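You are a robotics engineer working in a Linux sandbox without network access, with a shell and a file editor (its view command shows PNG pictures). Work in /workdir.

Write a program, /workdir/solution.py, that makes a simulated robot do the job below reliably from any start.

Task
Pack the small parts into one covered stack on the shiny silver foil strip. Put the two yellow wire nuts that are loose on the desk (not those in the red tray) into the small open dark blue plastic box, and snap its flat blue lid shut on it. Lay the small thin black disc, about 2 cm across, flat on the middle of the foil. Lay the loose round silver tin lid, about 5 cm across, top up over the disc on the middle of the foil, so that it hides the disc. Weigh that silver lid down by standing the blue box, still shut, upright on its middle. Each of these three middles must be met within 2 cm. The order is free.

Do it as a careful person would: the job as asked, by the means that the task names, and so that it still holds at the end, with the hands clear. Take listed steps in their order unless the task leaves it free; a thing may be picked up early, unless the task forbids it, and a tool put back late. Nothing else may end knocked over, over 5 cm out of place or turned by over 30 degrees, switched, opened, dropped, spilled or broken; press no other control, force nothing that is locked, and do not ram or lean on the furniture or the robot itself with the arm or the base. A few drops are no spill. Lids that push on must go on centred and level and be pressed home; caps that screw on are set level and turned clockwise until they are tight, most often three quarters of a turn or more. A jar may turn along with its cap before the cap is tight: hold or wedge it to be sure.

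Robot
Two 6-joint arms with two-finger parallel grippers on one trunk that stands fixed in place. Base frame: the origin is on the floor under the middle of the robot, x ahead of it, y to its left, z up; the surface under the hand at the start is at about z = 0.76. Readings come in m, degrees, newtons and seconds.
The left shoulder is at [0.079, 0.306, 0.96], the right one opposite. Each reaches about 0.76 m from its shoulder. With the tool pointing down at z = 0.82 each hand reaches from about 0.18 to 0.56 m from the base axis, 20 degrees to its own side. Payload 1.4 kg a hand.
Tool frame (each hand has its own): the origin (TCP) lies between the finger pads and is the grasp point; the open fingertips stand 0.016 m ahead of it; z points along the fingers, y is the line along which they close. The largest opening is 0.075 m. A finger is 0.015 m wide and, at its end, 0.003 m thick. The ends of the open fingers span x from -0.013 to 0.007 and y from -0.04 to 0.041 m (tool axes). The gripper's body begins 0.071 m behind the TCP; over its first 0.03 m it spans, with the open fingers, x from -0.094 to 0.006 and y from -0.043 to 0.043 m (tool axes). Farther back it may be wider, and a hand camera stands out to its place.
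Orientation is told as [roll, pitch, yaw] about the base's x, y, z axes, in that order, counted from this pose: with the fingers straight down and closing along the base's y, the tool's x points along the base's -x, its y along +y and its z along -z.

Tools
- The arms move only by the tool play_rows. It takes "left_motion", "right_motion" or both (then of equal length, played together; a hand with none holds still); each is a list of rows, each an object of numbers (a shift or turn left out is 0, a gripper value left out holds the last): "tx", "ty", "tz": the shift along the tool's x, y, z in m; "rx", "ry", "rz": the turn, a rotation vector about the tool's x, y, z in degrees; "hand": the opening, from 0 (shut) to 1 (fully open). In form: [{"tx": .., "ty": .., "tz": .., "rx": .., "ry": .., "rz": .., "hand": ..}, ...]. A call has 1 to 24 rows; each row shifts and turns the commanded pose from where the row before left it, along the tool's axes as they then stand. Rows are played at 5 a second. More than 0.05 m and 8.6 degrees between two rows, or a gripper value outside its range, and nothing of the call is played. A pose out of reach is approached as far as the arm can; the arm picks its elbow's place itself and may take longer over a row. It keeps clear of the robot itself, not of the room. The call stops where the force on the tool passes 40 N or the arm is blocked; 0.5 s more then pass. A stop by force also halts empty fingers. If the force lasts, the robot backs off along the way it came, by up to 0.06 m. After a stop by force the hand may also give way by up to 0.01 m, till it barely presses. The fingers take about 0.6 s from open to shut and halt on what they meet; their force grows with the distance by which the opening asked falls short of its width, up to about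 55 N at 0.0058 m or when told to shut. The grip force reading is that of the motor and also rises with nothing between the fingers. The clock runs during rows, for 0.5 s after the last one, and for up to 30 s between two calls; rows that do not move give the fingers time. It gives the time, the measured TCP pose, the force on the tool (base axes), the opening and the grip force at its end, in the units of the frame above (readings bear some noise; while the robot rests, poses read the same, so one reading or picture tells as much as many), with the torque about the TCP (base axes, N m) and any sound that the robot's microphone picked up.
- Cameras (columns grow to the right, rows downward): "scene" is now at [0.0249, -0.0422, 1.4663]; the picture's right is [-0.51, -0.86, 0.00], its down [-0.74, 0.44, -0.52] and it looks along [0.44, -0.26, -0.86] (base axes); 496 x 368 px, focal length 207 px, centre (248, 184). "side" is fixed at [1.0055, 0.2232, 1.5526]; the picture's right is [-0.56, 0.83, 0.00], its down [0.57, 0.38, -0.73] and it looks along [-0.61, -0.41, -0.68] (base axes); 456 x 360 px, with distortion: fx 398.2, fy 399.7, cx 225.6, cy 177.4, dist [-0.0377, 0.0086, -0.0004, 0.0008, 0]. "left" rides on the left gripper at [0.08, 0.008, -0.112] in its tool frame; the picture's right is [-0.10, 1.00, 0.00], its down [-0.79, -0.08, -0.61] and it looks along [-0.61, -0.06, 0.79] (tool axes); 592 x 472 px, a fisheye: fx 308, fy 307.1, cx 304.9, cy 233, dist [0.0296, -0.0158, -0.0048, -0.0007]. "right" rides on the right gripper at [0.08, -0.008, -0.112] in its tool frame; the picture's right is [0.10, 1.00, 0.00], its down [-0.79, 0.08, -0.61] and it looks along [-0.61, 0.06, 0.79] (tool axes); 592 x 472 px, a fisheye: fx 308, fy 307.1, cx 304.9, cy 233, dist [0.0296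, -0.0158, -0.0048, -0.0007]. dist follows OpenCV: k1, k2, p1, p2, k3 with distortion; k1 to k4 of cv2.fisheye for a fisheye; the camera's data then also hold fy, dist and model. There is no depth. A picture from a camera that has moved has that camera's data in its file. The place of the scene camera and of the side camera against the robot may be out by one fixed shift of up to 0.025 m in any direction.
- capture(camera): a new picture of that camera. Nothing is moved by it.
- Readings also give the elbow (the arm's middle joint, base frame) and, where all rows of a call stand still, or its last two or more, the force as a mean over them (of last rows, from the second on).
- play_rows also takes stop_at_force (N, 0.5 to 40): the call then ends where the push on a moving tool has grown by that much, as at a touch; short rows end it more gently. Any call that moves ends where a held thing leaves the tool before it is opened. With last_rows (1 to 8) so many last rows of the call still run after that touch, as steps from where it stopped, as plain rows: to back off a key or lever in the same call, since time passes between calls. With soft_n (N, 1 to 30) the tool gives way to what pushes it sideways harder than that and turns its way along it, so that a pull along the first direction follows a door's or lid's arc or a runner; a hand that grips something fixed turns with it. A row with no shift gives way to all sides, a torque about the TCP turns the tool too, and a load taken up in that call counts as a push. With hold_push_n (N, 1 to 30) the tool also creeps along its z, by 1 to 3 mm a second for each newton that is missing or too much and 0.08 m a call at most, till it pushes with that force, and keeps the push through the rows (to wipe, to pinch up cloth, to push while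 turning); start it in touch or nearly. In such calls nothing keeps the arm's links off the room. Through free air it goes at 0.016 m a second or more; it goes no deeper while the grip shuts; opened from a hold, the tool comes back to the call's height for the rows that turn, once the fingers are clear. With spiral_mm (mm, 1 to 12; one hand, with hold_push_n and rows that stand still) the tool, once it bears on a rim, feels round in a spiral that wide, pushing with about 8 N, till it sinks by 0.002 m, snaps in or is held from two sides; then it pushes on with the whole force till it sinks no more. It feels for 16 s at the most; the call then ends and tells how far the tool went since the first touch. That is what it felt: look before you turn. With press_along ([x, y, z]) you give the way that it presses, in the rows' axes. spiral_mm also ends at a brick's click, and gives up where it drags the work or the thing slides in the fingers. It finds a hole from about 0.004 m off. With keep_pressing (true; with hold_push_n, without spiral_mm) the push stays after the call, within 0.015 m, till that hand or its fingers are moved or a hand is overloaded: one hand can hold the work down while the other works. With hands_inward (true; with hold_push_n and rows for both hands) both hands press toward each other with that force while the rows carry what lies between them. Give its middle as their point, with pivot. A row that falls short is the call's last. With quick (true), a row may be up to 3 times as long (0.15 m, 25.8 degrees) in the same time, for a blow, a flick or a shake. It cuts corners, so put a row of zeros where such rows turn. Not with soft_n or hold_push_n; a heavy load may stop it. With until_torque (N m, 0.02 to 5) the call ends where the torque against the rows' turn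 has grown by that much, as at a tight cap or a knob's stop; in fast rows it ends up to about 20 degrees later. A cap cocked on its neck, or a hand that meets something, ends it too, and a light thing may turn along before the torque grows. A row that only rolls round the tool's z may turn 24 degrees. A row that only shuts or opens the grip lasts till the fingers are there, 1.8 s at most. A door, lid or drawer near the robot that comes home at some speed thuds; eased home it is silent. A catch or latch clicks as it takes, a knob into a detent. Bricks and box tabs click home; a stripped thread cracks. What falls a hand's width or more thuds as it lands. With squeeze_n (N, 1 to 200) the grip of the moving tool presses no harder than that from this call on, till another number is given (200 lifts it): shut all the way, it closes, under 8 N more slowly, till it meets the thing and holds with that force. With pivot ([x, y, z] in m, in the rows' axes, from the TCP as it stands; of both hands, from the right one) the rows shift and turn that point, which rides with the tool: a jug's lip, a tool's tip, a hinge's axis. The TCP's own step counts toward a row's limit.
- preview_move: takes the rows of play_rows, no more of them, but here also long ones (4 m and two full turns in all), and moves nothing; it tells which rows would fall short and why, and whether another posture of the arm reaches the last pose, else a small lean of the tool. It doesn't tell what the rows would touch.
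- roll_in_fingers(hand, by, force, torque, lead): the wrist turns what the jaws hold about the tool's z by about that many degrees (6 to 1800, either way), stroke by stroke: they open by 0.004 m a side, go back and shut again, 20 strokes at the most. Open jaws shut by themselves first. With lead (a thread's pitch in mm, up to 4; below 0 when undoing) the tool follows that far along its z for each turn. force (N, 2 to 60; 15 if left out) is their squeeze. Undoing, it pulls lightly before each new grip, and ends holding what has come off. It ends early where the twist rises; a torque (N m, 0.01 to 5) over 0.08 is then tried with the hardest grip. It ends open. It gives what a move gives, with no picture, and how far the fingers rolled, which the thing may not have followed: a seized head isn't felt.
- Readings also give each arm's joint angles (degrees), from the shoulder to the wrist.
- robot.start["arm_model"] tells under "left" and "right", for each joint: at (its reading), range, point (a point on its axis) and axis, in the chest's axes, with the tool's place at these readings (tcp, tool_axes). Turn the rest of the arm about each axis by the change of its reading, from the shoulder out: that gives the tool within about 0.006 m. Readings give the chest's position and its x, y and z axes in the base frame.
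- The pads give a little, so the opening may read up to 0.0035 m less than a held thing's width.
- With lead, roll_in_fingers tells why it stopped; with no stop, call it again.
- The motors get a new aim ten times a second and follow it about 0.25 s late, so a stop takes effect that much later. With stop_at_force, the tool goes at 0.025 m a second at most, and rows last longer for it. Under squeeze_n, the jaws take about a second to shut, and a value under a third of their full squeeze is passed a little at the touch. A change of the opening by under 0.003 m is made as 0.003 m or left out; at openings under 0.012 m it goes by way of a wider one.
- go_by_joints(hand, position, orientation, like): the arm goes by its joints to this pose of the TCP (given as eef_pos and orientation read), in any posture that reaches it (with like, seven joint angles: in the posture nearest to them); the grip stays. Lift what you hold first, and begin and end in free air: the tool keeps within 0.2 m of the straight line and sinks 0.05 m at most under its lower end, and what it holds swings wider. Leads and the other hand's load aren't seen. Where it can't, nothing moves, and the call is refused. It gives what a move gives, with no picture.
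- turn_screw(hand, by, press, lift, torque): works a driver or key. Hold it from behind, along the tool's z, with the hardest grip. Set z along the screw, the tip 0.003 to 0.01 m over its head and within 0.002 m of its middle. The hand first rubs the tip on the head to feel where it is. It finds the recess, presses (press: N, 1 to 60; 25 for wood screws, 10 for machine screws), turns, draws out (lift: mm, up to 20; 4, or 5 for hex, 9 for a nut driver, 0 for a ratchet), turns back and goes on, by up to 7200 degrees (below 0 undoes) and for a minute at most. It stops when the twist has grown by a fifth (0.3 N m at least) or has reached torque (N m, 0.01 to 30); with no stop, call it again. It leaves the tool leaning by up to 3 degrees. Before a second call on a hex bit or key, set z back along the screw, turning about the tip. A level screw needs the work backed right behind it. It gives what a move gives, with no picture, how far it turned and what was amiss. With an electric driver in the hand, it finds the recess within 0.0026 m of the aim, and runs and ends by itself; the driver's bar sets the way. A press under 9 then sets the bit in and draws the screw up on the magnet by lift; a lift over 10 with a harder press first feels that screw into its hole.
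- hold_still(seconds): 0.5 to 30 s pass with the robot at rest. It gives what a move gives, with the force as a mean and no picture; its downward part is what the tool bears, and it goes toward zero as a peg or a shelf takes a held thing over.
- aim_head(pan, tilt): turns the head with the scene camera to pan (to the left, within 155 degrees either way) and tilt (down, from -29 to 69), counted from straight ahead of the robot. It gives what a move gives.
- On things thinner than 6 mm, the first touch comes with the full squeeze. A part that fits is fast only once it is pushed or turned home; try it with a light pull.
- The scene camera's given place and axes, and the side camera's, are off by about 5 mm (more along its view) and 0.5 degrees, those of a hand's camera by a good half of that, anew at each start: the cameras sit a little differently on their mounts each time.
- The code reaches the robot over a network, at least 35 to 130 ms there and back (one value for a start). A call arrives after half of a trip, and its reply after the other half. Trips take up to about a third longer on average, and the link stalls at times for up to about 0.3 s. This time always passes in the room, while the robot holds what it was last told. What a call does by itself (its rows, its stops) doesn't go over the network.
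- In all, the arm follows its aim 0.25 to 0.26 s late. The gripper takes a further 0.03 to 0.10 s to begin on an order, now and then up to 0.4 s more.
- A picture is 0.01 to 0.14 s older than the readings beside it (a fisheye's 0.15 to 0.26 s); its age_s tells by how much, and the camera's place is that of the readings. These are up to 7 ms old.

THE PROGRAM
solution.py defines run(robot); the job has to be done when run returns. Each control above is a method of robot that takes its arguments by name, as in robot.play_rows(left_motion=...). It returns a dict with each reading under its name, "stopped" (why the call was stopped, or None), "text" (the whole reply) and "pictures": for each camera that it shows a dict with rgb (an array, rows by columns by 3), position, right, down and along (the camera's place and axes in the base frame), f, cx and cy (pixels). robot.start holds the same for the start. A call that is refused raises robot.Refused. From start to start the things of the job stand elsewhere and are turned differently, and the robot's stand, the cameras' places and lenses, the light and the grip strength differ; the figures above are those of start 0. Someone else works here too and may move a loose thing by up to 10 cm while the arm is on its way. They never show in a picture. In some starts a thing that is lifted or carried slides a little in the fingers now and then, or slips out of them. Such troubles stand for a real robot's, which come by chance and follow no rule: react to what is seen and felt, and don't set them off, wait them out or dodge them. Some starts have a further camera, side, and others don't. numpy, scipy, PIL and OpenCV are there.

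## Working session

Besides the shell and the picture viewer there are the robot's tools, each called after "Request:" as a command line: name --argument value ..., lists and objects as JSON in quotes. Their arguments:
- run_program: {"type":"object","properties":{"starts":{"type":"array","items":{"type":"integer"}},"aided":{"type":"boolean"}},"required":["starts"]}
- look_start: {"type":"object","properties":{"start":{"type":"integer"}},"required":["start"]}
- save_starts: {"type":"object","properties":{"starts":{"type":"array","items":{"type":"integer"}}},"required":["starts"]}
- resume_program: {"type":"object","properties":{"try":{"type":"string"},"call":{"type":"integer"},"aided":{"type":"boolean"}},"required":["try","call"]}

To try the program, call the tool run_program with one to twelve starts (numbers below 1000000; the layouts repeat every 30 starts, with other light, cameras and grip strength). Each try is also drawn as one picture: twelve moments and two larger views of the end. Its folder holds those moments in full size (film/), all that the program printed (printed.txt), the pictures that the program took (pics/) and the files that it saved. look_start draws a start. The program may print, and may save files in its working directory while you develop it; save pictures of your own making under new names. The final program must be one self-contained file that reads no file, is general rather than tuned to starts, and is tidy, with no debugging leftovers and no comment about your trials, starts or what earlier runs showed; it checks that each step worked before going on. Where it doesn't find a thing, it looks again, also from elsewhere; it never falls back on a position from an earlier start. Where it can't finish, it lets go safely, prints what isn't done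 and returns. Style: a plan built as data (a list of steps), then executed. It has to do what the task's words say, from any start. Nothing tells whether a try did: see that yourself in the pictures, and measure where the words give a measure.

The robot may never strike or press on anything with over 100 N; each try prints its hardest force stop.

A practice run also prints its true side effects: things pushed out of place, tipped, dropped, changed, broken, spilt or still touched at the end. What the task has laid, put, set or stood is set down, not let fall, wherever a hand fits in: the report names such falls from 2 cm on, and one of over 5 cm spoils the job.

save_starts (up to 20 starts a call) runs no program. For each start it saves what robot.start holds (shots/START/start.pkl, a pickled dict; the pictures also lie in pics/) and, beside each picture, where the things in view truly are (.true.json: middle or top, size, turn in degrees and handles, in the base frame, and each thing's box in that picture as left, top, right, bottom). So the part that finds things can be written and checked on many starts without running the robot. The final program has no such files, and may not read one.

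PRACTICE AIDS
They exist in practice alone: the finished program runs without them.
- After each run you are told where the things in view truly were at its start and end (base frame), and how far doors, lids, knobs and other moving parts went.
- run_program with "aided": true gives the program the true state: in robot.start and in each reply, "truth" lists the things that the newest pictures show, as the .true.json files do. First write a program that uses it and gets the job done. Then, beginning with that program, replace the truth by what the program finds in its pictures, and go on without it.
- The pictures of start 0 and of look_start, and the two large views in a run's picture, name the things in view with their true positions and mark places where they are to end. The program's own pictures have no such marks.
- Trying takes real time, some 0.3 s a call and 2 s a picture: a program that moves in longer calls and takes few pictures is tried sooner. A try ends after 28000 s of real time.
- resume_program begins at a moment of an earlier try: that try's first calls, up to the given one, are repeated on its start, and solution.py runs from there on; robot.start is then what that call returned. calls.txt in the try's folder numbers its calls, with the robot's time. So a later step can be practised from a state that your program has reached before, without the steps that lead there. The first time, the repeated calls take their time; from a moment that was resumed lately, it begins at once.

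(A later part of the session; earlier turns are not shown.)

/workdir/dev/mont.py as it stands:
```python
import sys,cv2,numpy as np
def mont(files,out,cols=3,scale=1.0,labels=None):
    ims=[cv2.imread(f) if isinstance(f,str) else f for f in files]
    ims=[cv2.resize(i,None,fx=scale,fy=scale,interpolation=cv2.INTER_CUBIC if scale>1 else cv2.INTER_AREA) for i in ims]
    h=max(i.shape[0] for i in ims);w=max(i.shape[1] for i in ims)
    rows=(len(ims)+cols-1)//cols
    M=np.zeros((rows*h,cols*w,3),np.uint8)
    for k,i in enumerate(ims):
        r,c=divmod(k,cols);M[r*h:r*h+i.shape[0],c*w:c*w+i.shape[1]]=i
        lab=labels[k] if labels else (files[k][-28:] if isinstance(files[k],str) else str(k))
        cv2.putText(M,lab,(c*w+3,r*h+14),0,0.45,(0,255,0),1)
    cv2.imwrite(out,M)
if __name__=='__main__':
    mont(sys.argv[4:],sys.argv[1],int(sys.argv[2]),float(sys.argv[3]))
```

```bash
cd /workdir; cat > solution.py <<'E'
import numpy as np, pickle, time
from scipy.spatial.transform import Rotation as Ro
R0=np.diag([-1.,1,-1])
def Rm(o): return Ro.from_euler('xyz',o,degrees=True).as_matrix()@R0
def run(robot):
    log=[]
    st={'r':robot.start}
    def rec(tag,r):
        st['r']=r
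        log.append((tag,r))
        print(tag,r['time_s'],r['right_eef_pos'],r['right_orientation'],r['right_force'],r['right_gripper_width'],r['stopped'],list(r['pictures']) if r.get('pictures') else None)
    def goto(p,o,hand=None,tag=''):
        r=st['r'];p0=np.array(r['right_eef_pos']);Ra=Rm(r['right_orientation']);Rb=Rm(o)
        rv=Ro.from_matrix(Ra.T@Rb).as_rotvec()
        n=int(max(1,np.ceil(np.linalg.norm(p-p0)/0.03),np.ceil(np.degrees(np.linalg.norm(rv))/8)))
        rows=[]
        for i in range(n):
            Ri=Ra@Ro.from_rotvec(rv*i/n).as_matrix()
            t=Ri.T@(np.array(p)-p0)/n;w=np.degrees(rv)/n
            rows.append(dict(tx=t[0],ty=t[1],tz=t[2],rx=w[0],ry=w[1],rz=w[2]))
            if hand is not None: rows[-1]['hand']=hand
        rec(f'goto {np.round(p,4)} {o} {tag}',robot.play_rows(right_motion=rows))
    T={t['name']:t for t in robot.start['truth']}
    print(robot.start.keys())
    print([m for m in dir(robot) if not m.startswith('_')])
    for k in range(3):
        rec('zero',robot.play_rows(right_motion=[{'tx':0}]))
    print(st['r']['text'])
    for k in range(3):
        rec('x+5',robot.play_rows(right_motion=[{'tx':0.005}]))
    for k in range(3):
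        rec('x-5',robot.play_rows(right_motion=[{'tx':-0.005}]))
    for k in range(3):
        rec('z+5',robot.play_rows(right_motion=[{'tz':0.005}]))
    for k in range(3):
        rec('z-5',robot.play_rows(right_motion=[{'tz':-0.005}]))
    rec('hold',robot.hold_still(seconds=1))
    for n,z in [('blue pill box',0.86),('blue pill box lid',0.82),('antistatic bag',0.84),('wide screw tin lid',0.82)]:
        c=T[n]['centre']
        goto(np.array([c[0],c[1],0.88]),[0,0,0],tag=n)
        rec('cap',robot.capture(camera='right'))
        goto(np.array([c[0],c[1],z]),[0,0,0],tag=n)
        rec('hold',robot.hold_still(seconds=0.5))
        rec('cap',robot.capture(camera='right'))
        goto(np.array([c[0],c[1],0.88]),[0,0,0],tag=n)
    print(st['r']['text'])
    rec('cap',robot.capture(camera='side'))
    for h in [0.75,0.5,0.25,0]:
        rec('hand',robot.play_rows(right_motion=[{'hand':h}]))
        rec('cap',robot.capture(camera='right'))
    print(st['r']['text'])
    print(robot.preview_move(right_motion=[{'tx':0.1,'tz':0.1}]))
    pickle.dump(log,open('log.pkl','wb'))
E
```

```text
(no output)
```

Request:
run_program --starts '[2]' --aided true

```text
start 2: the program crashed; ended at 16 s after 18 calls; force stops 0; side effects: none; picture: runs/003_start2/film.png
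truly, at the start (base frame, m): yellow wire nut middle [0.378, 0.223, 0.769], turned 170.0 degrees; blue pill box middle [0.328, -0.029, 0.781], turned -90.0 degrees; yellow wire nut middle [0.308, 0.09, 0.769], turned -122.0 degrees; lens cap middle [0.253, 0.14, 0.763], turned -18.0 degrees; antistatic bag middle [0.234, -0.14, 0.767], its own corners [[0.213, -0.066, 0.761], [0.217, -0.214, 0.76], [0.254, -0.212, 0.771], [0.25, -0.067, 0.774]], 100% lying open; wide screw tin lid middle [0.22, -0.01, 0.765], turned -90.0 degrees; blue pill box lid middle [0.32, -0.18, 0.763], turned -90.0 degrees; black patch cable middle [0.433, 0.291, 0.763]; loyalty card middle [0.474, 0.064, 0.76], turned -101.0 degrees; desk display middle [0.516, 0.245, 0.81], turned -34.0 degrees; plastic vial middle [0.513, 0.158, 0.764], turned -86.0 degrees; screw bag middle [0.495, -0.111, 0.765], its own corners [[0.448, -0.125, 0.765], [0.509, -0.158, 0.764], [0.54, -0.099, 0.765], [0.481, -0.067, 0.766]], 100% lying open; white dimmer knob middle [0.542, -0.024, 0.814], turned to -0.0 degrees (shut 0.0, open 300.0); white dimmer middle [0.542, -0.024, 0.793], turned -82.0 degrees; narrow screw tin lid middle [0.25, 0.45, 0.793], turned -90.0 degrees; white metal box middle [0.543, -0.032, 0.78], turned -82.0 degrees
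truly, at the end (base frame, m): yellow wire nut middle [0.378, 0.223, 0.769], turned 170.0 degrees; blue pill box middle [0.328, -0.029, 0.781], turned -90.0 degrees; yellow wire nut middle [0.308, 0.09, 0.769], turned -122.0 degrees; lens cap middle [0.253, 0.14, 0.763], turned -18.0 degrees; antistatic bag middle [0.234, -0.14, 0.767], its own corners [[0.213, -0.066, 0.761], [0.217, -0.214, 0.76], [0.254, -0.212, 0.771], [0.25, -0.067, 0.774]], 100% lying open; wide screw tin lid middle [0.22, -0.01, 0.765], turned -90.0 degrees; blue pill box lid middle [0.32, -0.18, 0.763], turned -90.0 degrees; loyalty card middle [0.474, 0.064, 0.76], turned -101.0 degrees; screw bag middle [0.495, -0.111, 0.765], its own corners [[0.448, -0.125, 0.765], [0.509, -0.158, 0.764], [0.54, -0.099, 0.765], [0.481, -0.067, 0.766]], 100% lying open; mounting screw middle [0.497, -0.113, 0.763], turned 13.0 degrees; white dimmer knob middle [0.542, -0.024, 0.814], turned to -0.0 degrees (shut 0.0, open 300.0); mounting screw middle [0.502, -0.122, 0.762], turned 18.0 degrees; white dimmer middle [0.542, -0.024, 0.793], turned -82.0 degrees; white metal box middle [0.543, -0.032, 0.78], turned -82.0 degrees; plastic vial middle [0.513, 0.158, 0.764], turned -86.0 degrees; black patch cable middle [0.433, 0.291, 0.763]
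truly, parts that move: white dimmer knob turns from 0 (shut) to 300 (open) degrees: -0 at the start, -0 to -0 on the way, -0 at the end
0
left_joint angles: [26.5, 7.5, 0.0, 93.6, 78.7, 90.2, 26.3]
left_elbow: [0.109, 0.2761, 1.222]
right_eef_pos: [0.267, -0.0584, 0.994]
right_orientation: [0.2, -0.4, 0.2]
right_force: [0.8, -0.6, 0.8]
right_mean force: [-0.14, -0.35, -0.04]
right_moment: [0.02, 0.02, 0.0]
right_gripper_width: 0.075
right_gripper_force: 0.1
right_joint angles: [44.0, 16.6, 0.0, 82.3, 80.7, 90.1, 43.8]
right_elbow: [0.129, -0.2342, 1.2132]
right joints allow a turn about the tool's z of: [70.0, -170.0]
chest position: [-0.0001, -0.0002, 0.9601]
chest axes: [[1.0, 0.0, 0.0], [0.0, 1.0, 0.0], [0.0, 0.0, 1.0]]
head pan, tilt: [4.9, 61.9]
x+5 3.3 [0.2627, -0.0589, 0.9909] [-0.3, 0.2, 0.2] [4.0, 2.8, 1.2] 0.075 None None
x+5 4.1 [0.2578, -0.0594, 0.9925] [-0.2, 0.1, 0.3] [4.7, 3.8, 2.2] 0.075 None None
x+5 4.9 [0.2531, -0.06, 0.9917] [-0.3, 0.2, 0.3] [2.8, 2.0, 1.1] 0.075 None None
x-5 5.8 [0.2554, -0.0597, 0.9928] [0.0, -0.1, 0.1] [-1.1, -0.7, -0.7] 0.075 None None
x-5 6.6 [0.2602, -0.0593, 0.9952] [0.4, -0.5, 0.1] [-2.9, -2.5, -0.9] 0.075 None None
x-5 7.4 [0.2652, -0.0584, 0.9946] [0.4, -0.6, 0.1] [-4.6, -3.7, -2.5] 0.075 None None
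z+5 8.2 [0.2667, -0.0573, 0.9939] [0.7, -0.9, 0.1] [-0.4, 0.3, 1.5] 0.075 None None
z+5 9.0 [0.2667, -0.058, 0.988] [0.5, -0.7, 0.1] [0.8, 0.5, 2.5] 0.075 None None
z+5 9.8 [0.2663, -0.0578, 0.9824] [0.4, -0.6, 0.1] [-0.1, 1.1, 1.9] 0.075 None None
z-5 10.6 [0.2661, -0.0587, 0.9841] [0.2, -0.4, 0.1] [-3.0, -1.5, -0.1] 0.075 None None
z-5 11.4 [0.2663, -0.0582, 0.9887] [0.4, -0.6, 0.1] [-3.7, -3.3, -3.6] 0.075 None None
z-5 12.3 [0.266, -0.0586, 0.9945] [0.3, -0.5, 0.1] [-5.3, -5.4, -4.0] 0.075 None None
hold 13.9 [0.2663, -0.0585, 0.9947] [0.4, -0.6, 0.1] [-2.5, -2.6, -2.6] 0.075 None None
goto [ 0.328 -0.029  0.88 ] [0, 0, 0] blue pill box 15.5 [0.3246, -0.0293, 0.8813] [-0.3, 0.2, 0.0] [-4.3, -3.1, -0.9] 0.075 None None
Traceback (most recent call last):
  File "solution.py", line 41, in run
    rec('cap',robot.capture(camera='right'))
    ~~~^^^^^^^^^^^^^^^^^^^^^^^^^^^^^^^^^^^^^
  File "solution.py", line 11, in rec
    print(tag,r['time_s'],r['right_eef_pos'],r['right_orientation'],r['right_force'],r['right_gripper_width'],r['stopped'],list(r['pictures']) if r.get('pictures') else None)
              ~^^^^^^^^^^
KeyError: 'time_s'
```

```bash
cd /workdir; ls -R runs/003_start2 | head -40; head -20 runs/003_start2/printed.txt | cut -c1-700; cat runs/003_start2/calls.txt | cut -c1-200 | tail -5
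python3 - <<'E'
s=open('solution.py').read()
s=s.replace("""        st['r']=r
        log.append((tag,r))
""","""        log.append((tag,r))
        if 'time_s' not in r:
            print(tag,{k:v for k,v in r.items() if k not in('pictures','truth')});return
        st['r']=r
""")
s=s.replace("""    print(robot.start.keys())
    print([m for m in dir(robot) if not m.startswith('_')])
""","")
i=s.index("    for k in range(3):\n        rec('zero'");j=s.index("    for n,z in")
s=s[:i]+s[j:]
s=s.replace("    print(st['r']['text'])\n","")
open('solution.py','w').write(s)
E
```

```text
runs/003_start2:
calls.txt
film
film.png
pics
printed.txt
solution.py

runs/003_start2/film:
00_0s.png
01_0s.png
02_6s.png
03_6s.png
04_6s.png
05_6s.png
06_11s.png
07_11s.png
08_11s.png
09_11s.png
10_16s.png
11_16s.png

runs/003_start2/pics:
000_left.json
000_left.png
000_right.json
000_right.png
000_scene.json
000_scene.png
000_side.json
000_side.png
020_right.json
020_right.png
dict_keys(['stopped', 'text', 'time_s', 'left_eef_pos', 'left_orientation', 'left_force', 'left_moment', 'left_gripper_width', 'left_gripper_force', 'left_joint angles', 'left_elbow', 'right_eef_pos', 'right_orientation', 'right_force', 'right_moment', 'right_gripper_width', 'right_gripper_force', 'right_joint angles', 'right_elbow', 'chest position', 'chest axes', 'head pan, tilt', 'truth', 'pictures', 'arm_model'])
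['Refused', 'start']
zero 0.8 [0.267, -0.0584, 0.994] [0.2, -0.4, 0.2] [-0.1, -0.2, 0.3] 0.075 None None
zero 1.7 [0.267, -0.0584, 0.994] [0.2, -0.4, 0.2] [-1.0, -0.8, 0.3] 0.075 None None
zero 2.5 [0.267, -0.0584, 0.994] [0.2, -0.4, 0.2] [0.8, -0.6, 0.8] 0.075 None None
time_s: 2.5
left_eef_pos: [0.2915, 0.1637, 0.9929]
left_orientation: [0.1, -0.2, -0.2]
left_force: [0.9, 0.2, -0.4]
left_mean force: [0.25, 0.27, 0.01]
left_moment: [0.02, 0.01, -0.02]
left_gripper_width: 0.075
left_gripper_force: 0.0
left_joint angles: [26.5, 7.5, 0.0, 93.6, 78.7, 90.2, 26.3]
left_elbow: [0.109, 0.2761, 1.222]
right_eef_pos: [0.267, -0.0584, 0.994]
right_orientation: [0.2, -0.4, 0.2]
right_force: [0.8, -0.6, 0.8]
right_mean force: [-0.14, -0.35, -0.04]
right_moment: [0.02, 0.02, 0.0]
14 11.4 s play_rows
15 12.3 s play_rows
16 13.9 s hold_still
17 15.5 s play_rows
18 15.6 s capture
```

Request:
run_program --starts '[2]' --aided true

```text
start 2: the program ran to its end; ended at 24 s after 34 calls; force stops 0; side effects: none; picture: runs/004_start2/film.png
truly, at the start (base frame, m): yellow wire nut middle [0.378, 0.223, 0.769], turned 170.0 degrees; blue pill box middle [0.328, -0.029, 0.781], turned -90.0 degrees; yellow wire nut middle [0.308, 0.09, 0.769], turned -122.0 degrees; lens cap middle [0.253, 0.14, 0.763], turned -18.0 degrees; antistatic bag middle [0.234, -0.14, 0.767], its own corners [[0.213, -0.066, 0.761], [0.217, -0.214, 0.76], [0.254, -0.212, 0.771], [0.25, -0.067, 0.774]], 100% lying open; wide screw tin lid middle [0.22, -0.01, 0.765], turned -90.0 degrees; blue pill box lid middle [0.32, -0.18, 0.763], turned -90.0 degrees; black patch cable middle [0.433, 0.291, 0.763]; loyalty card middle [0.474, 0.064, 0.76], turned -101.0 degrees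; desk display middle [0.516, 0.245, 0.81], turned -34.0 degrees; plastic vial middle [0.513, 0.158, 0.764], turned -86.0 degrees; screw bag middle [0.495, -0.111, 0.765], its own corners [[0.448, -0.125, 0.765], [0.509, -0.158, 0.764], [0.54, -0.099, 0.765], [0.481, -0.067, 0.766]], 100% lying open; white dimmer knob middle [0.542, -0.024, 0.814], turned to -0.0 degrees (shut 0.0, open 300.0); white dimmer middle [0.542, -0.024, 0.793], turned -82.0 degrees; narrow screw tin lid middle [0.25, 0.45, 0.793], turned -90.0 degrees; white metal box middle [0.543, -0.032, 0.78], turned -82.0 degrees
truly, at the end (base frame, m): yellow wire nut middle [0.378, 0.223, 0.769], turned 170.0 degrees; blue pill box middle [0.328, -0.029, 0.781], turned -90.0 degrees; yellow wire nut middle [0.308, 0.09, 0.769], turned -122.0 degrees; lens cap middle [0.253, 0.14, 0.763], turned -18.0 degrees; antistatic bag middle [0.234, -0.14, 0.767], its own corners [[0.213, -0.066, 0.761], [0.217, -0.214, 0.76], [0.254, -0.212, 0.771], [0.25, -0.067, 0.774]], 100% lying open; wide screw tin lid middle [0.22, -0.01, 0.765], turned -90.0 degrees; blue pill box lid middle [0.32, -0.18, 0.763], turned -90.0 degrees; loyalty card middle [0.474, 0.064, 0.76], turned -101.0 degrees; black patch cable middle [0.433, 0.291, 0.763]; screw bag middle [0.495, -0.111, 0.765], its own corners [[0.448, -0.125, 0.765], [0.509, -0.158, 0.764], [0.54, -0.099, 0.765], [0.481, -0.067, 0.766]], 100% lying open; desk display middle [0.516, 0.245, 0.81], turned -34.0 degrees; plastic vial middle [0.513, 0.158, 0.764], turned -86.0 degrees; white dimmer knob middle [0.542, -0.024, 0.814], turned to -0.0 degrees (shut 0.0, open 300.0); white dimmer middle [0.542, -0.024, 0.793], turned -82.0 degrees; white metal box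 middle [0.543, -0.032, 0.78], turned -82.0 degrees; narrow screw tin lid middle [0.25, 0.45, 0.793], turned -90.0 degrees
truly, parts that move: white dimmer knob turns from 0 (shut) to 300 (open) degrees: -0 at the start, -0 to -0 on the way, -0 at the end; wire stripper handle turns from 0 (shut) to 18 (open) degrees: 0 at the start, 0 to 0 on the way, 0 at the end
, {'name': 'yellow wire nut', 'centre': [0.308, 0.09, 0.769], 'size': [0.011, 0.011, 0.018], 'yaw': -122.0, 'tilt': 0, 'foot_top_z': [0.76, 0.778]}, {'name': 'lens cap', 'centre': [0.253, 0.14, 0.763], 'size': [0.022, 0.022, 0.006], 'yaw': -18.0, 'tilt': 0, 'foot_top_z': [0.76, 0.766]}, {'name': 'antistatic bag', 'centre': [0.234, -0.14, 0.767], 'corners': [[0.254, -0.212, 0.771], [0.25, -0.067, 0.774], [0.213, -0.066, 0.761], [0.217, -0.214, 0.76]], 'top_z': 0.784, 'own_corners': [[0.213, -0.066, 0.761], [0.217, -0.214, 0.76], [0.254, -0.212, 0.771], [0.25, -0.067, 0.774]], 'lies_open': 1.0}, {'name': 'wide screw tin lid', 'centre': [0.22, -0.01, 0.765], 'size': [0.051, 0.05, 0.01], 'yaw': -90.0, 'tilt': 0, 'foot_top_z': [0.76, 0.77]}, {'name': 'blue pill box lid', 'centre': [0.32, -0.18, 0.763], 'size': [0.066, 0.032, 0.006], 'yaw': -90.0, 'tilt': 0, 'foot_top_z': [0.76, 0.766]}, {'name': 'loyalty card', 'centre': [0.474, 0.064, 0.76], 'size': [0.086, 0.054, 0.001], 'yaw': -101.0, 'tilt': 0, 'foot_top_z': [0.76, 0.761]}, {'name': 'black patch cable', 'centre': [0.433, 0.291, 0.763], 'corners': [[0.547, 0.172, 0.763], [0.438, 0.511, 0.763], [0.438, 0.511, 0.763], [0.417, 0.171, 0.762]], 'top_z': 0.77}, {'name': 'screw bag', 'centre': [0.495, -0.111, 0.765], 'corners': [[0.54, -0.099, 0.765], [0.481, -0.067, 0.766], [0.448, -0.125, 0.765], [0.509, -0.158, 0.764]], 'top_z': 0.773, 'own_corners': [[0.448, -0.125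, 0.765], [0.509, -0.158, 0.764], [0.54, -0.099, 0.765], [0.481, -0.067, 0.766]], 'lies_open': 1.0}, {'name': 'desk display', 'centre': [0.516, 0.245, 0.81], 'size': [0.112, 0.063, 0.101], 'yaw': -34.0, 'tilt': 0, 'foot_top_z': [0.76, 0.861]}, {'name': 'plastic vial', 'centre': [0.513, 0.158, 0.764], 'size': [0.049, 0.007, 0.007], 'yaw': -86.0, 'tilt': 0, 'foot_top_z': [0.76, 0.767]}, {'name': 'white dimmer knob', 'centre': [0.542, -0.024, 0.814], 'handles': [[0.542, -0.024, 0.814]], 'moves': 'turns', 'axis': [0.0, 0.0, -1.0], 'pivot': [0.542, -0.024, 0.814], 'now': -0.0, 'shut_open': [0.0, 300.0]}, {'name': 'white dimmer', 'centre': [0.542, -0.024, 0.793], 'size': [0.114, 0.069, 0.026], 'yaw': -82.0, 'tilt': 0, 'foot_top_z': [0.78, 0.806]}, {'name': 'white metal box', 'centre': [0.543, -0.032, 0.78], 'size': [0.128, 0.068, 0.041], 'yaw': -82.0, 'tilt': 0, 'foot_top_z': [0.76, 0.801]}, {'name': 'narrow screw tin lid', 'centre': [0.25, 0.45, 0.793], 'size': [0.039, 0.038, 0.009], 'yaw': -90.0, 'tilt': 0, 'foot_top_z': [0.789, 0.798]}], 'pictures': {}}
```

```bash
cd /workdir; ls runs/004_start2 runs/004_start2/pics | tr '\n' ' '; cut -c1-220 runs/004_start2/printed.txt | grep -v ^cap | head -30;  grep ^cap runs/004_start2/printed.txt | head -1 | cut -c1-600; python3 dev/mont.py view/a.png 3 1 $(ls runs/004_start2/pics/*_right.png | tail -n +2)
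```

```text
runs/004_start2: calls.txt film film.png log.pkl pics printed.txt solution.py  runs/004_start2/pics: 000_left.json 000_left.png 000_right.json 000_right.png 000_scene.json 000_scene.png 000_side.json 000_side.png 002_right.json 002_right.png 005_right.json 005_right.png 009_right.json 009_right.png 012_right.json 012_right.png 015_right.json 015_right.png 019_right.json 019_right.png 022_right.json 022_right.png 026_right.json 026_right.png 028_side.json 028_side.png 030_right.json 030_right.png 032_right.json 032_right.png 035_right.json 035_right.png 037_right.json 037_right.png goto [ 0.328 -0.029  0.88 ] [0, 0, 0] blue pill box 1.6 [0.3257, -0.0298, 0.8814] [-0.1, 0.0, 0.0] [-4.0, -1.6, 0.2] 0.075 None None
goto [ 0.328 -0.029  0.86 ] [0, 0, 0] blue pill box 2.5 [0.3317, -0.0266, 0.8634] [0.4, -0.6, 0.0] [-0.4, 1.2, 3.0] 0.075 None None
hold 3.6 [0.3316, -0.0267, 0.8635] [0.4, -0.6, 0.0] [-0.1, 0.2, 1.2] 0.075 None None
goto [ 0.328 -0.029  0.88 ] [0, 0, 0] blue pill box 4.6 [0.3244, -0.0328, 0.8685] [-1.1, 1.3, -0.1] [-3.8, -1.9, -1.9] 0.075 None None
goto [ 0.32 -0.18  0.88] [0, 0, 0] blue pill box lid 6.2 [0.322, -0.178, 0.882] [0.0, 0.1, -0.3] [1.8, 1.0, -1.1] 0.075 None None
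goto [ 0.32 -0.18  0.82] [0, 0, 0] blue pill box lid 7.5 [0.3234, -0.178, 0.8255] [0.6, -1.6, 0.0] [-2.2, 0.3, 2.5] 0.075 None None
hold 8.6 [0.3232, -0.178, 0.8255] [0.6, -1.6, 0.0] [-1.1, 0.9, 1.3] 0.075 None None
goto [ 0.32 -0.18  0.88] [0, 0, 0] blue pill box lid 9.8 [0.3167, -0.182, 0.8724] [-0.2, 1.3, 0.4] [1.9, 1.5, -2.8] 0.075 None None
goto [ 0.234 -0.14   0.88 ] [0, 0, 0] antistatic bag 11.2 [0.2369, -0.14, 0.8832] [0.2, 0.1, 0.0] [5.0, 1.5, -0.5] 0.075 None None
goto [ 0.234 -0.14   0.84 ] [0, 0, 0] antistatic bag 12.3 [0.2353, -0.1386, 0.8448] [0.8, -0.9, 0.1] [0.5, -0.6, 2.8] 0.075 None None
hold 13.4 [0.2351, -0.1387, 0.8448] [0.8, -0.8, 0.2] [1.0, -1.1, 1.6] 0.075 None None
goto [ 0.234 -0.14   0.88 ] [0, 0, 0] antistatic bag 14.6 [0.2311, -0.1411, 0.8741] [-0.8, 0.9, -0.2] [0.6, -1.1, -1.9] 0.075 None None
goto [ 0.22 -0.01  0.88] [0, 0, 0] wide screw tin lid 16.2 [0.2224, -0.0101, 0.8825] [0.8, -0.5, 0.0] [-2.3, -5.9, 0.0] 0.075 None None
goto [ 0.22 -0.01  0.82] [0, 0, 0] wide screw tin lid 17.5 [0.2213, -0.0087, 0.8252] [0.2, -0.3, 0.0] [0.5, -0.3, 2.9] 0.075 None None
hold 18.6 [0.2212, -0.0088, 0.8252] [0.2, -0.3, 0.0] [-0.1, -0.5, 1.5] 0.075 None None
goto [ 0.22 -0.01  0.88] [0, 0, 0] wide screw tin lid 19.7 [0.2177, -0.0124, 0.87] [-1.2, 0.7, 0.1] [0.2, -1.1, -2.3] 0.075 None None
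hand 20.9 [0.2178, -0.0122, 0.87] [-1.1, 0.7, 0.2] [0.9, 1.0, -1.5] 0.0561 None None
hand 22.0 [0.218, -0.0117, 0.872] [-1.2, 0.6, 0.2] [-1.0, -1.3, -1.7] 0.0381 None None
hand 23.1 [0.2184, -0.0114, 0.8721] [-1.1, 0.5, 0.1] [1.1, 1.0, 0.0] 0.0189 None None
hand 24.2 [0.2181, -0.012, 0.8722] [-1.3, 0.5, 0.2] [-0.1, -0.8, -1.3] 0.0 None None
{'stopped': None, 'text': "right hand would fall short: row 1 (row 1: the arm would meet the robot's body; short by 0.075 m and 0.0 degrees; no clear posture reaches the last pose from here)", 'right hand would fall shor
cap {'stopped': None, 'text': 'taken', 'taken': ''}
```

View /workdir/view/a.png

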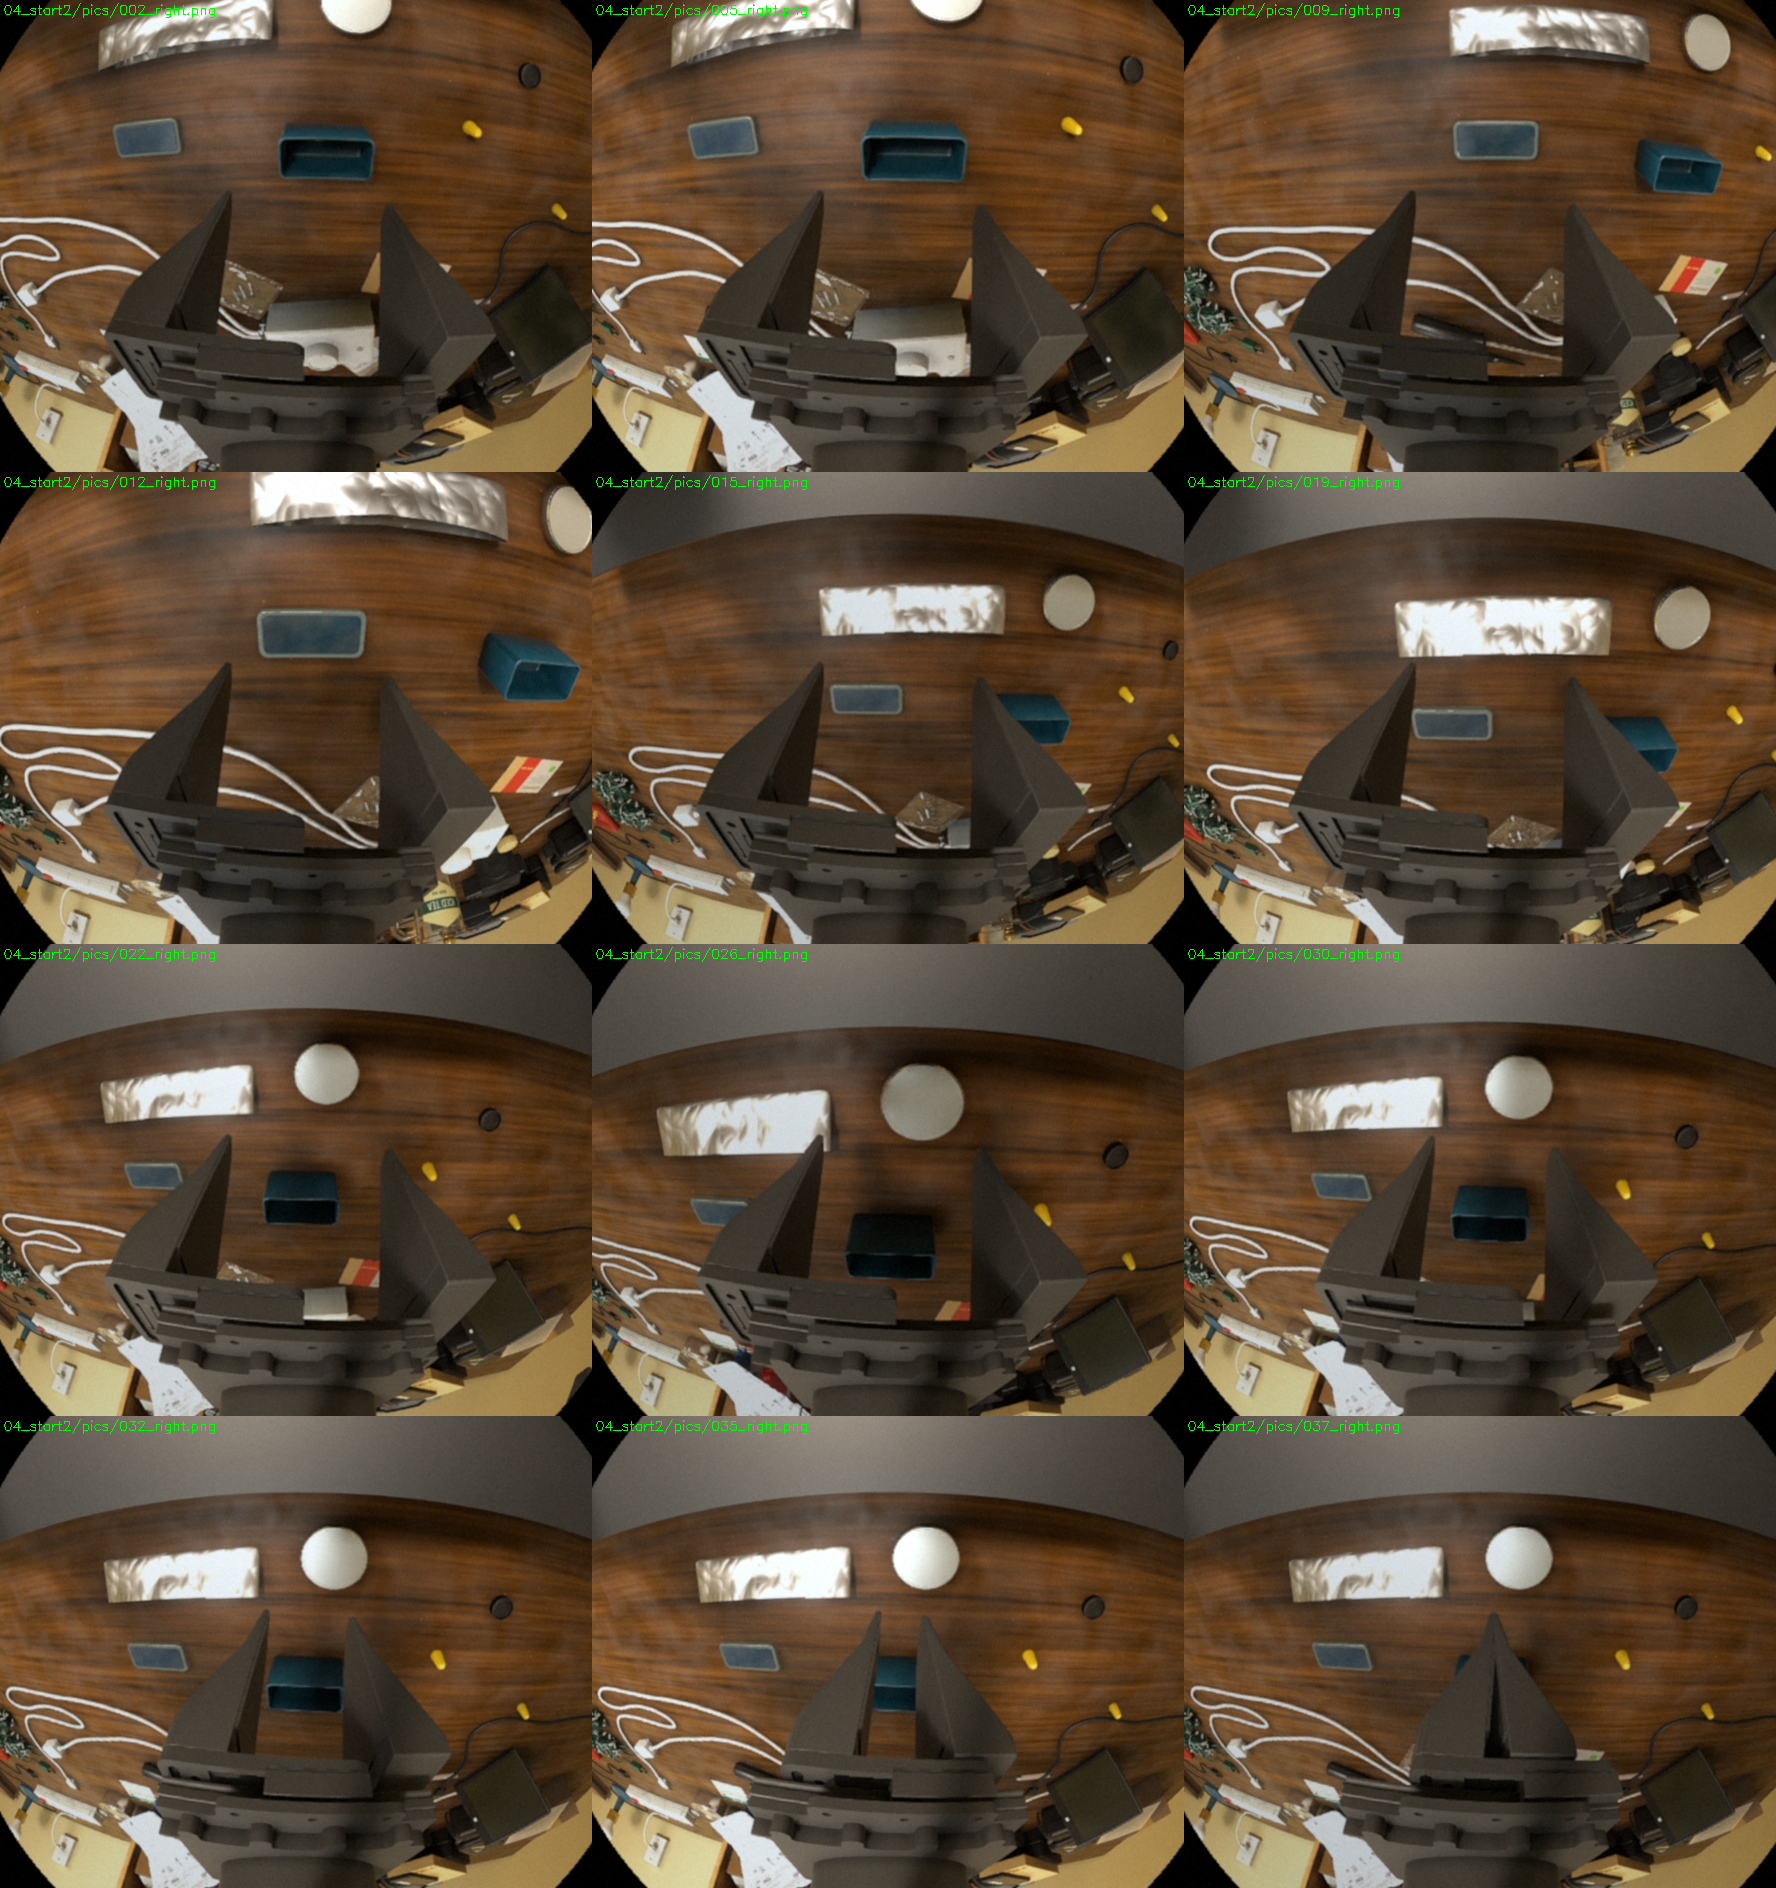

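```bash
cd /workdir; python3 - <<'E'
import cv2,sys
sys.path.insert(0,'dev')
from mont import mont
P='runs/004_start2/pics/'
def c(f,x,y,r=70,g=0.7):
    i=cv2.imread(P+f)[max(0,y-r):y+r,max(0,x-r):x+r]
    return cv2.resize((255*(i/255.)**g).astype('uint8'),(560,560),interpolation=cv2.INTER_CUBIC)
mont([c('012_right.png',310,160),c('005_right.png',322,150),c('012_right.png',520,190),c('026_right.png',330,160),c('026_right.png',490,240),c('028_side.png',240,170,110)],'view/a.png',3,1)
E
ls runs/004_start2/film; python3 -c "
import cv2;print(cv2.imread('/workdir/runs/004_start2/film.png').shape)"
```

```text
00_0s.png
01_0s.png
02_6s.png
03_6s.png
04_11s.png
05_11s.png
06_17s.png
07_17s.png
08_23s.png
09_23s.png
10_24s.png
11_24s.png
(1000, 1280, 3)
```

View /workdir/view/a.png

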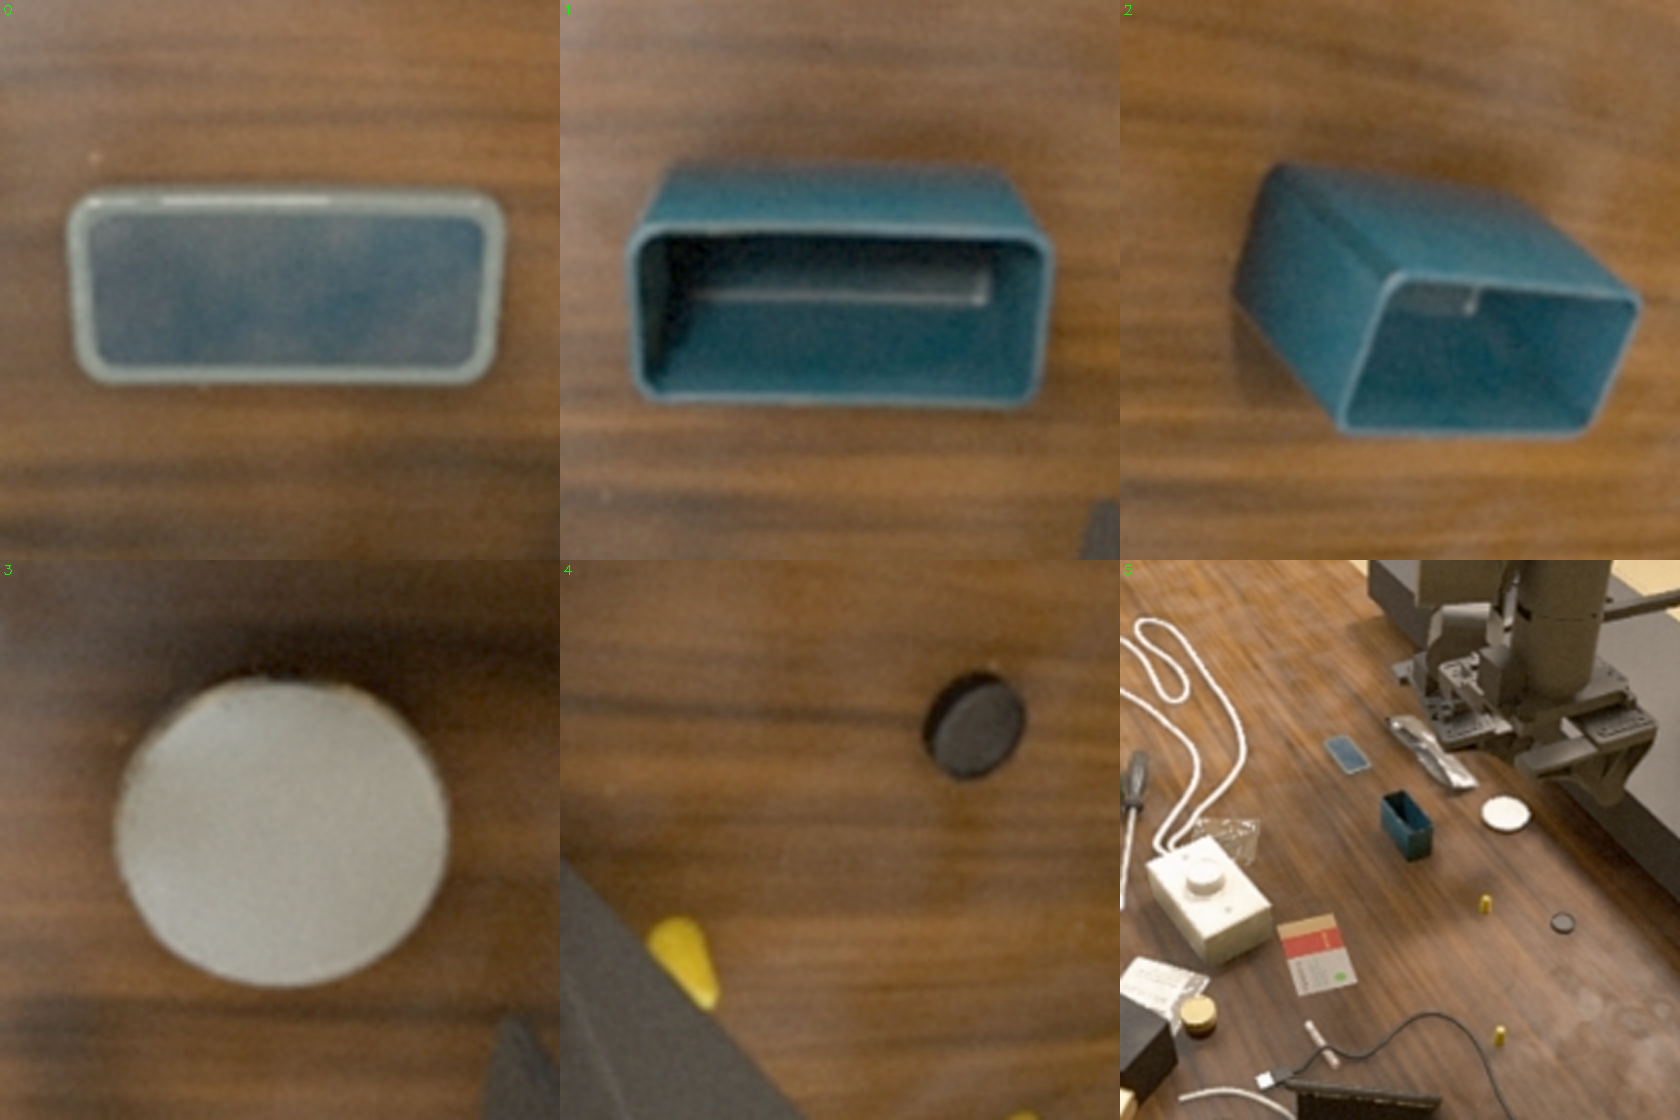

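View /workdir/runs/004_start2/film.png

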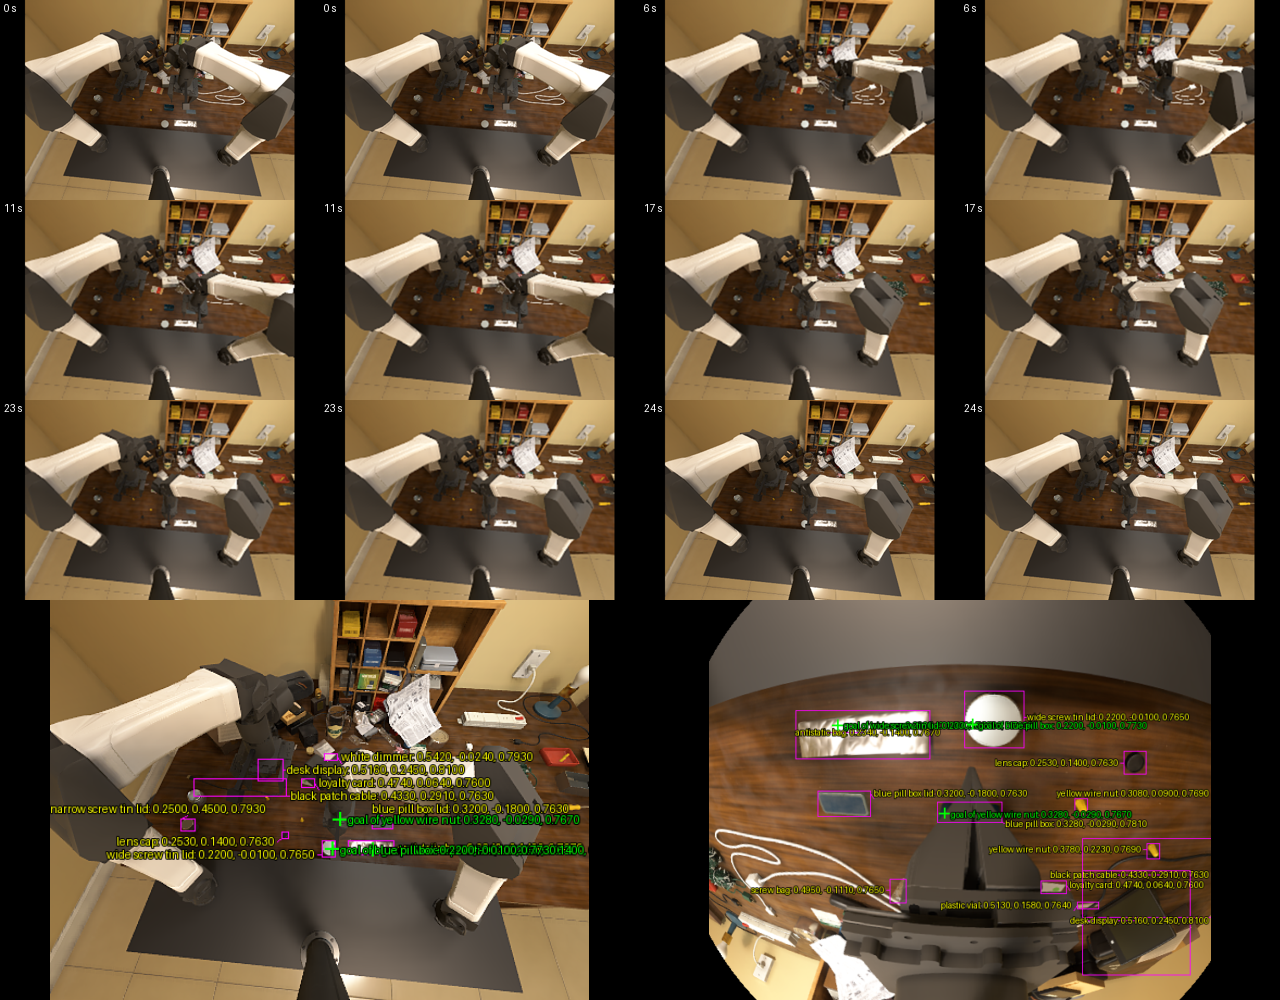

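```bash
cd /workdir; cat > dev/kin0.py <<'E'
import numpy as np, pickle, time, cv2
from scipy.spatial.transform import Rotation as Ro
DOWN=np.diag([-1.,1,-1])
def rot(v):
    return cv2.Rodrigues(np.asarray(v,float))[0]
def rotvec(R): return Ro.from_matrix(R).as_rotvec()
def pose(R,p):
    T=np.eye(4);T[:3,:3]=R;T[:3,3]=p;return T
def Rm(o): return Ro.from_euler('xyz',o,degrees=True).as_matrix()@DOWN
def ortho(R):
    u,_,vt=np.linalg.svd(R);return u@vt
J=[0,1,3,4,5,6]
class Chain:
    def __init__(s,start,side):
        m=start['arm_model'][side]
        s.q0=np.radians(m['at'])[J];s.lim=np.radians(m['range'])[J]
        s.pt=np.array(m['point'])[J]+[0,0,0.96];a=np.array(m['axis'])[J];s.ax=a/np.linalg.norm(a,axis=1)[:,None]
        s.T0=pose(ortho(np.array(m['tool_axes']).T),np.array(m['tcp'])+[0,0,0.96])
    def fk(s,q,jac=False):
        T=np.eye(4);A=[];P=[]
        for a,p,d in zip(s.ax,s.pt,q-s.q0):
            A.append(T[:3,:3]@a);P.append(T[:3,:3]@p+T[:3,3])
            R=rot(a*d);T=T@pose(R,p-R@p)
        T=T@s.T0
        if not jac: return T
        A=np.array(A);return T,np.r_[np.cross(A,T[:3,3]-np.array(P)).T,A.T]
    def ik(s,T,q=None):
        q=np.array(s.q0 if q is None else q)
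        for _ in range(60):
            F,Jm=s.fk(q,True);e=np.r_[T[:3,3]-F[:3,3],rotvec(T[:3,:3]@F[:3,:3].T)]
            if np.abs(e).max()<1e-6: break
            d=np.linalg.solve(Jm.T@Jm+1e-5*np.eye(6),Jm.T@e);q=q+d*min(1,0.3/np.abs(d).max())
        return q,np.abs(e).max()
class Rig:
    def __init__(s,robot):
        s.robot=robot;s.r=robot.start;s.log=[]
        s.ch={h:Chain(robot.start,h) for h in('left','right')}
        s.cmd={h:s.meas(h) for h in s.ch}
    def meas(s,h): return pose(Rm(s.r[h+'_orientation']),s.r[h+'_eef_pos'])
    def rec(s,tag,r):
        if 'time_s' in r: s.r=r
        s.log.append((tag,r,{h:s.cmd[h].copy() for h in s.cmd},s.r if 'time_s' not in r else None))
        return r
    def rows(s,A,B,step=0.03,n=None):
        rv=rotvec(A[:3,:3].T@B[:3,:3]);d=B[:3,3]-A[:3,3]
        n=n or int(max(1,np.ceil(np.linalg.norm(d)/step),np.ceil(np.degrees(np.linalg.norm(rv))/8)))
        return [dict(zip(('tx','ty','tz','rx','ry','rz'),map(float,np.r_[(A[:3,:3]@rot(rv*i/n)).T@d/n,np.degrees(rv)/n]))) for i in range(n)]
    def go(s,h,p,o,tag='go',step=0.03,**kw):
        T=pose(Rm(o),p);rows=s.rows(s.cmd[h],T,step);s.cmd[h]=T
        for i in range(0,len(rows),24):
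            r=s.rec(tag,s.robot.play_rows(**{h+'_motion':rows[i:i+24]},**kw))
            if r['stopped']: print('STOP',tag,r['stopped']);break
        return r
    def hand(s,h,v,**kw): return s.rec('hand',s.robot.play_rows(**{h+'_motion':[{'hand':v}]},**kw))
    def cap(s,c,tag='cap'):
        s.rec('hold',s.robot.hold_still(seconds=0.5))
        return s.rec(tag,s.robot.capture(camera=c))
    def save(s): pickle.dump((s.robot.start,s.log),open('log.pkl','wb'))
E
cat > dev/exp2.py <<'E'
def run(robot):
    g=Rig(robot)
    try:
        g.go('left',[0.28,0.42,0.99],[0,0,0])
        rng=np.random.default_rng(0)
        for p,o in [([.30,-.08,.98],[0,0,0]),([.30,0.0,.98],[0,0,0]),([.36,-.08,.93],[0,0,0]),([.30,-.18,.93],[0,0,0]),([.30,-.08,.93],[0,0,40]),
                    ([.30,-.08,.93],[0,0,80]),([.30,-.08,.93],[0,0,-40]),([.30,-.08,.90],[0,-20,0]),([.30,-.08,.90],[0,20,0]),([.30,-.08,.90],[20,0,0]),([.30,-.08,.90],[-20,0,0]),
                    ([.30,-.08,.88],[0,0,0]),([.32,-.18,.88],[0,0,0]),([.32,-.18,.83],[0,0,0]),([.32,-.18,.80],[0,0,0]),([.32,-.18,.83],[0,0,0]),([.30,-.18,.83],[0,0,0]),([.32,-.18,.83],[0,0,0]),([.34,-.18,.83],[0,0,0]),([.32,-.18,.83],[0,0,0]),
                    ([.32,-.20,.83],[0,0,0]),([.32,-.18,.83],[0,0,0]),([.32,-.16,.83],[0,0,0]),([.32,-.18,.83],[0,0,0]),([.32,-.18,.83],[0,0,15]),([.32,-.18,.83],[0,0,0]),([.32,-.18,.83],[0,0,-15]),([.32,-.18,.83],[0,0,0]),
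                    ([.32,-.18,.88],[0,0,0]),([.33,-.03,.88],[0,0,0]),([.33,.07,.88],[0,0,30]),([.24,.07,.88],[0,0,30]),([.24,-.14,.84],[0,0,0]),([.24,-.14,.84],[0,0,60]),([.24,-.24,.83],[0,0,90])]:
            g.go('right',p,o);g.cap('right')
        g.go('right',[.26,-.26,.85],[0,0,0])
        g.go('right',[.26,-.26,.79],[0,0,0])
        g.go('right',[.26,-.26,.76],[0,0,0],step=0.003,stop_at_force=4,tag='touch');print(g.r['text'][-900:])
        g.cap('right','touchcap')
        for k in range(6):
            r=g.rec('up',robot.play_rows(right_motion=[{'tz':-0.004}]));print(r['right_eef_pos'],r['right_orientation'],r['right_force'])
        r=g.rec('up',robot.play_rows(right_motion=[{'tz':-0.04}]));print(r['right_eef_pos'],r['right_orientation'],r['right_force'])
        g.cmd['right']=pose(Rm([0,0,0]),[.26,-.26,.88])
        r=g.rec('gbj',robot.go_by_joints(hand='right',position=[.26,-.26,.88],orientation=[0,0,0]));print(r['time_s'],r['right_eef_pos'],r['right_orientation'],r['right_force'])
        g.go('right',[.30,0.0,.93],[0,0,0])
        g.go('right',[.30,0.1,.92],[80,0,0]);print(g.r['right_eef_pos'],g.r['right_orientation'])
        g.go('left',[0.27,0.20,0.99],[-20,0,0]);g.cap('left','shape');print(g.r['left_eef_pos'],g.r['left_orientation'])
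        g.hand('right',0);g.cap('left','shape')
        g.go('left',[0.33,0.22,0.97],[-40,0,0]);g.cap('left','shape');print(g.r['left_eef_pos'],g.r['left_orientation'])
        g.cap('side','shape')
    finally:
        g.save()
E
cat dev/kin0.py dev/exp2.py > solution.py
```

```text
(no output)
```

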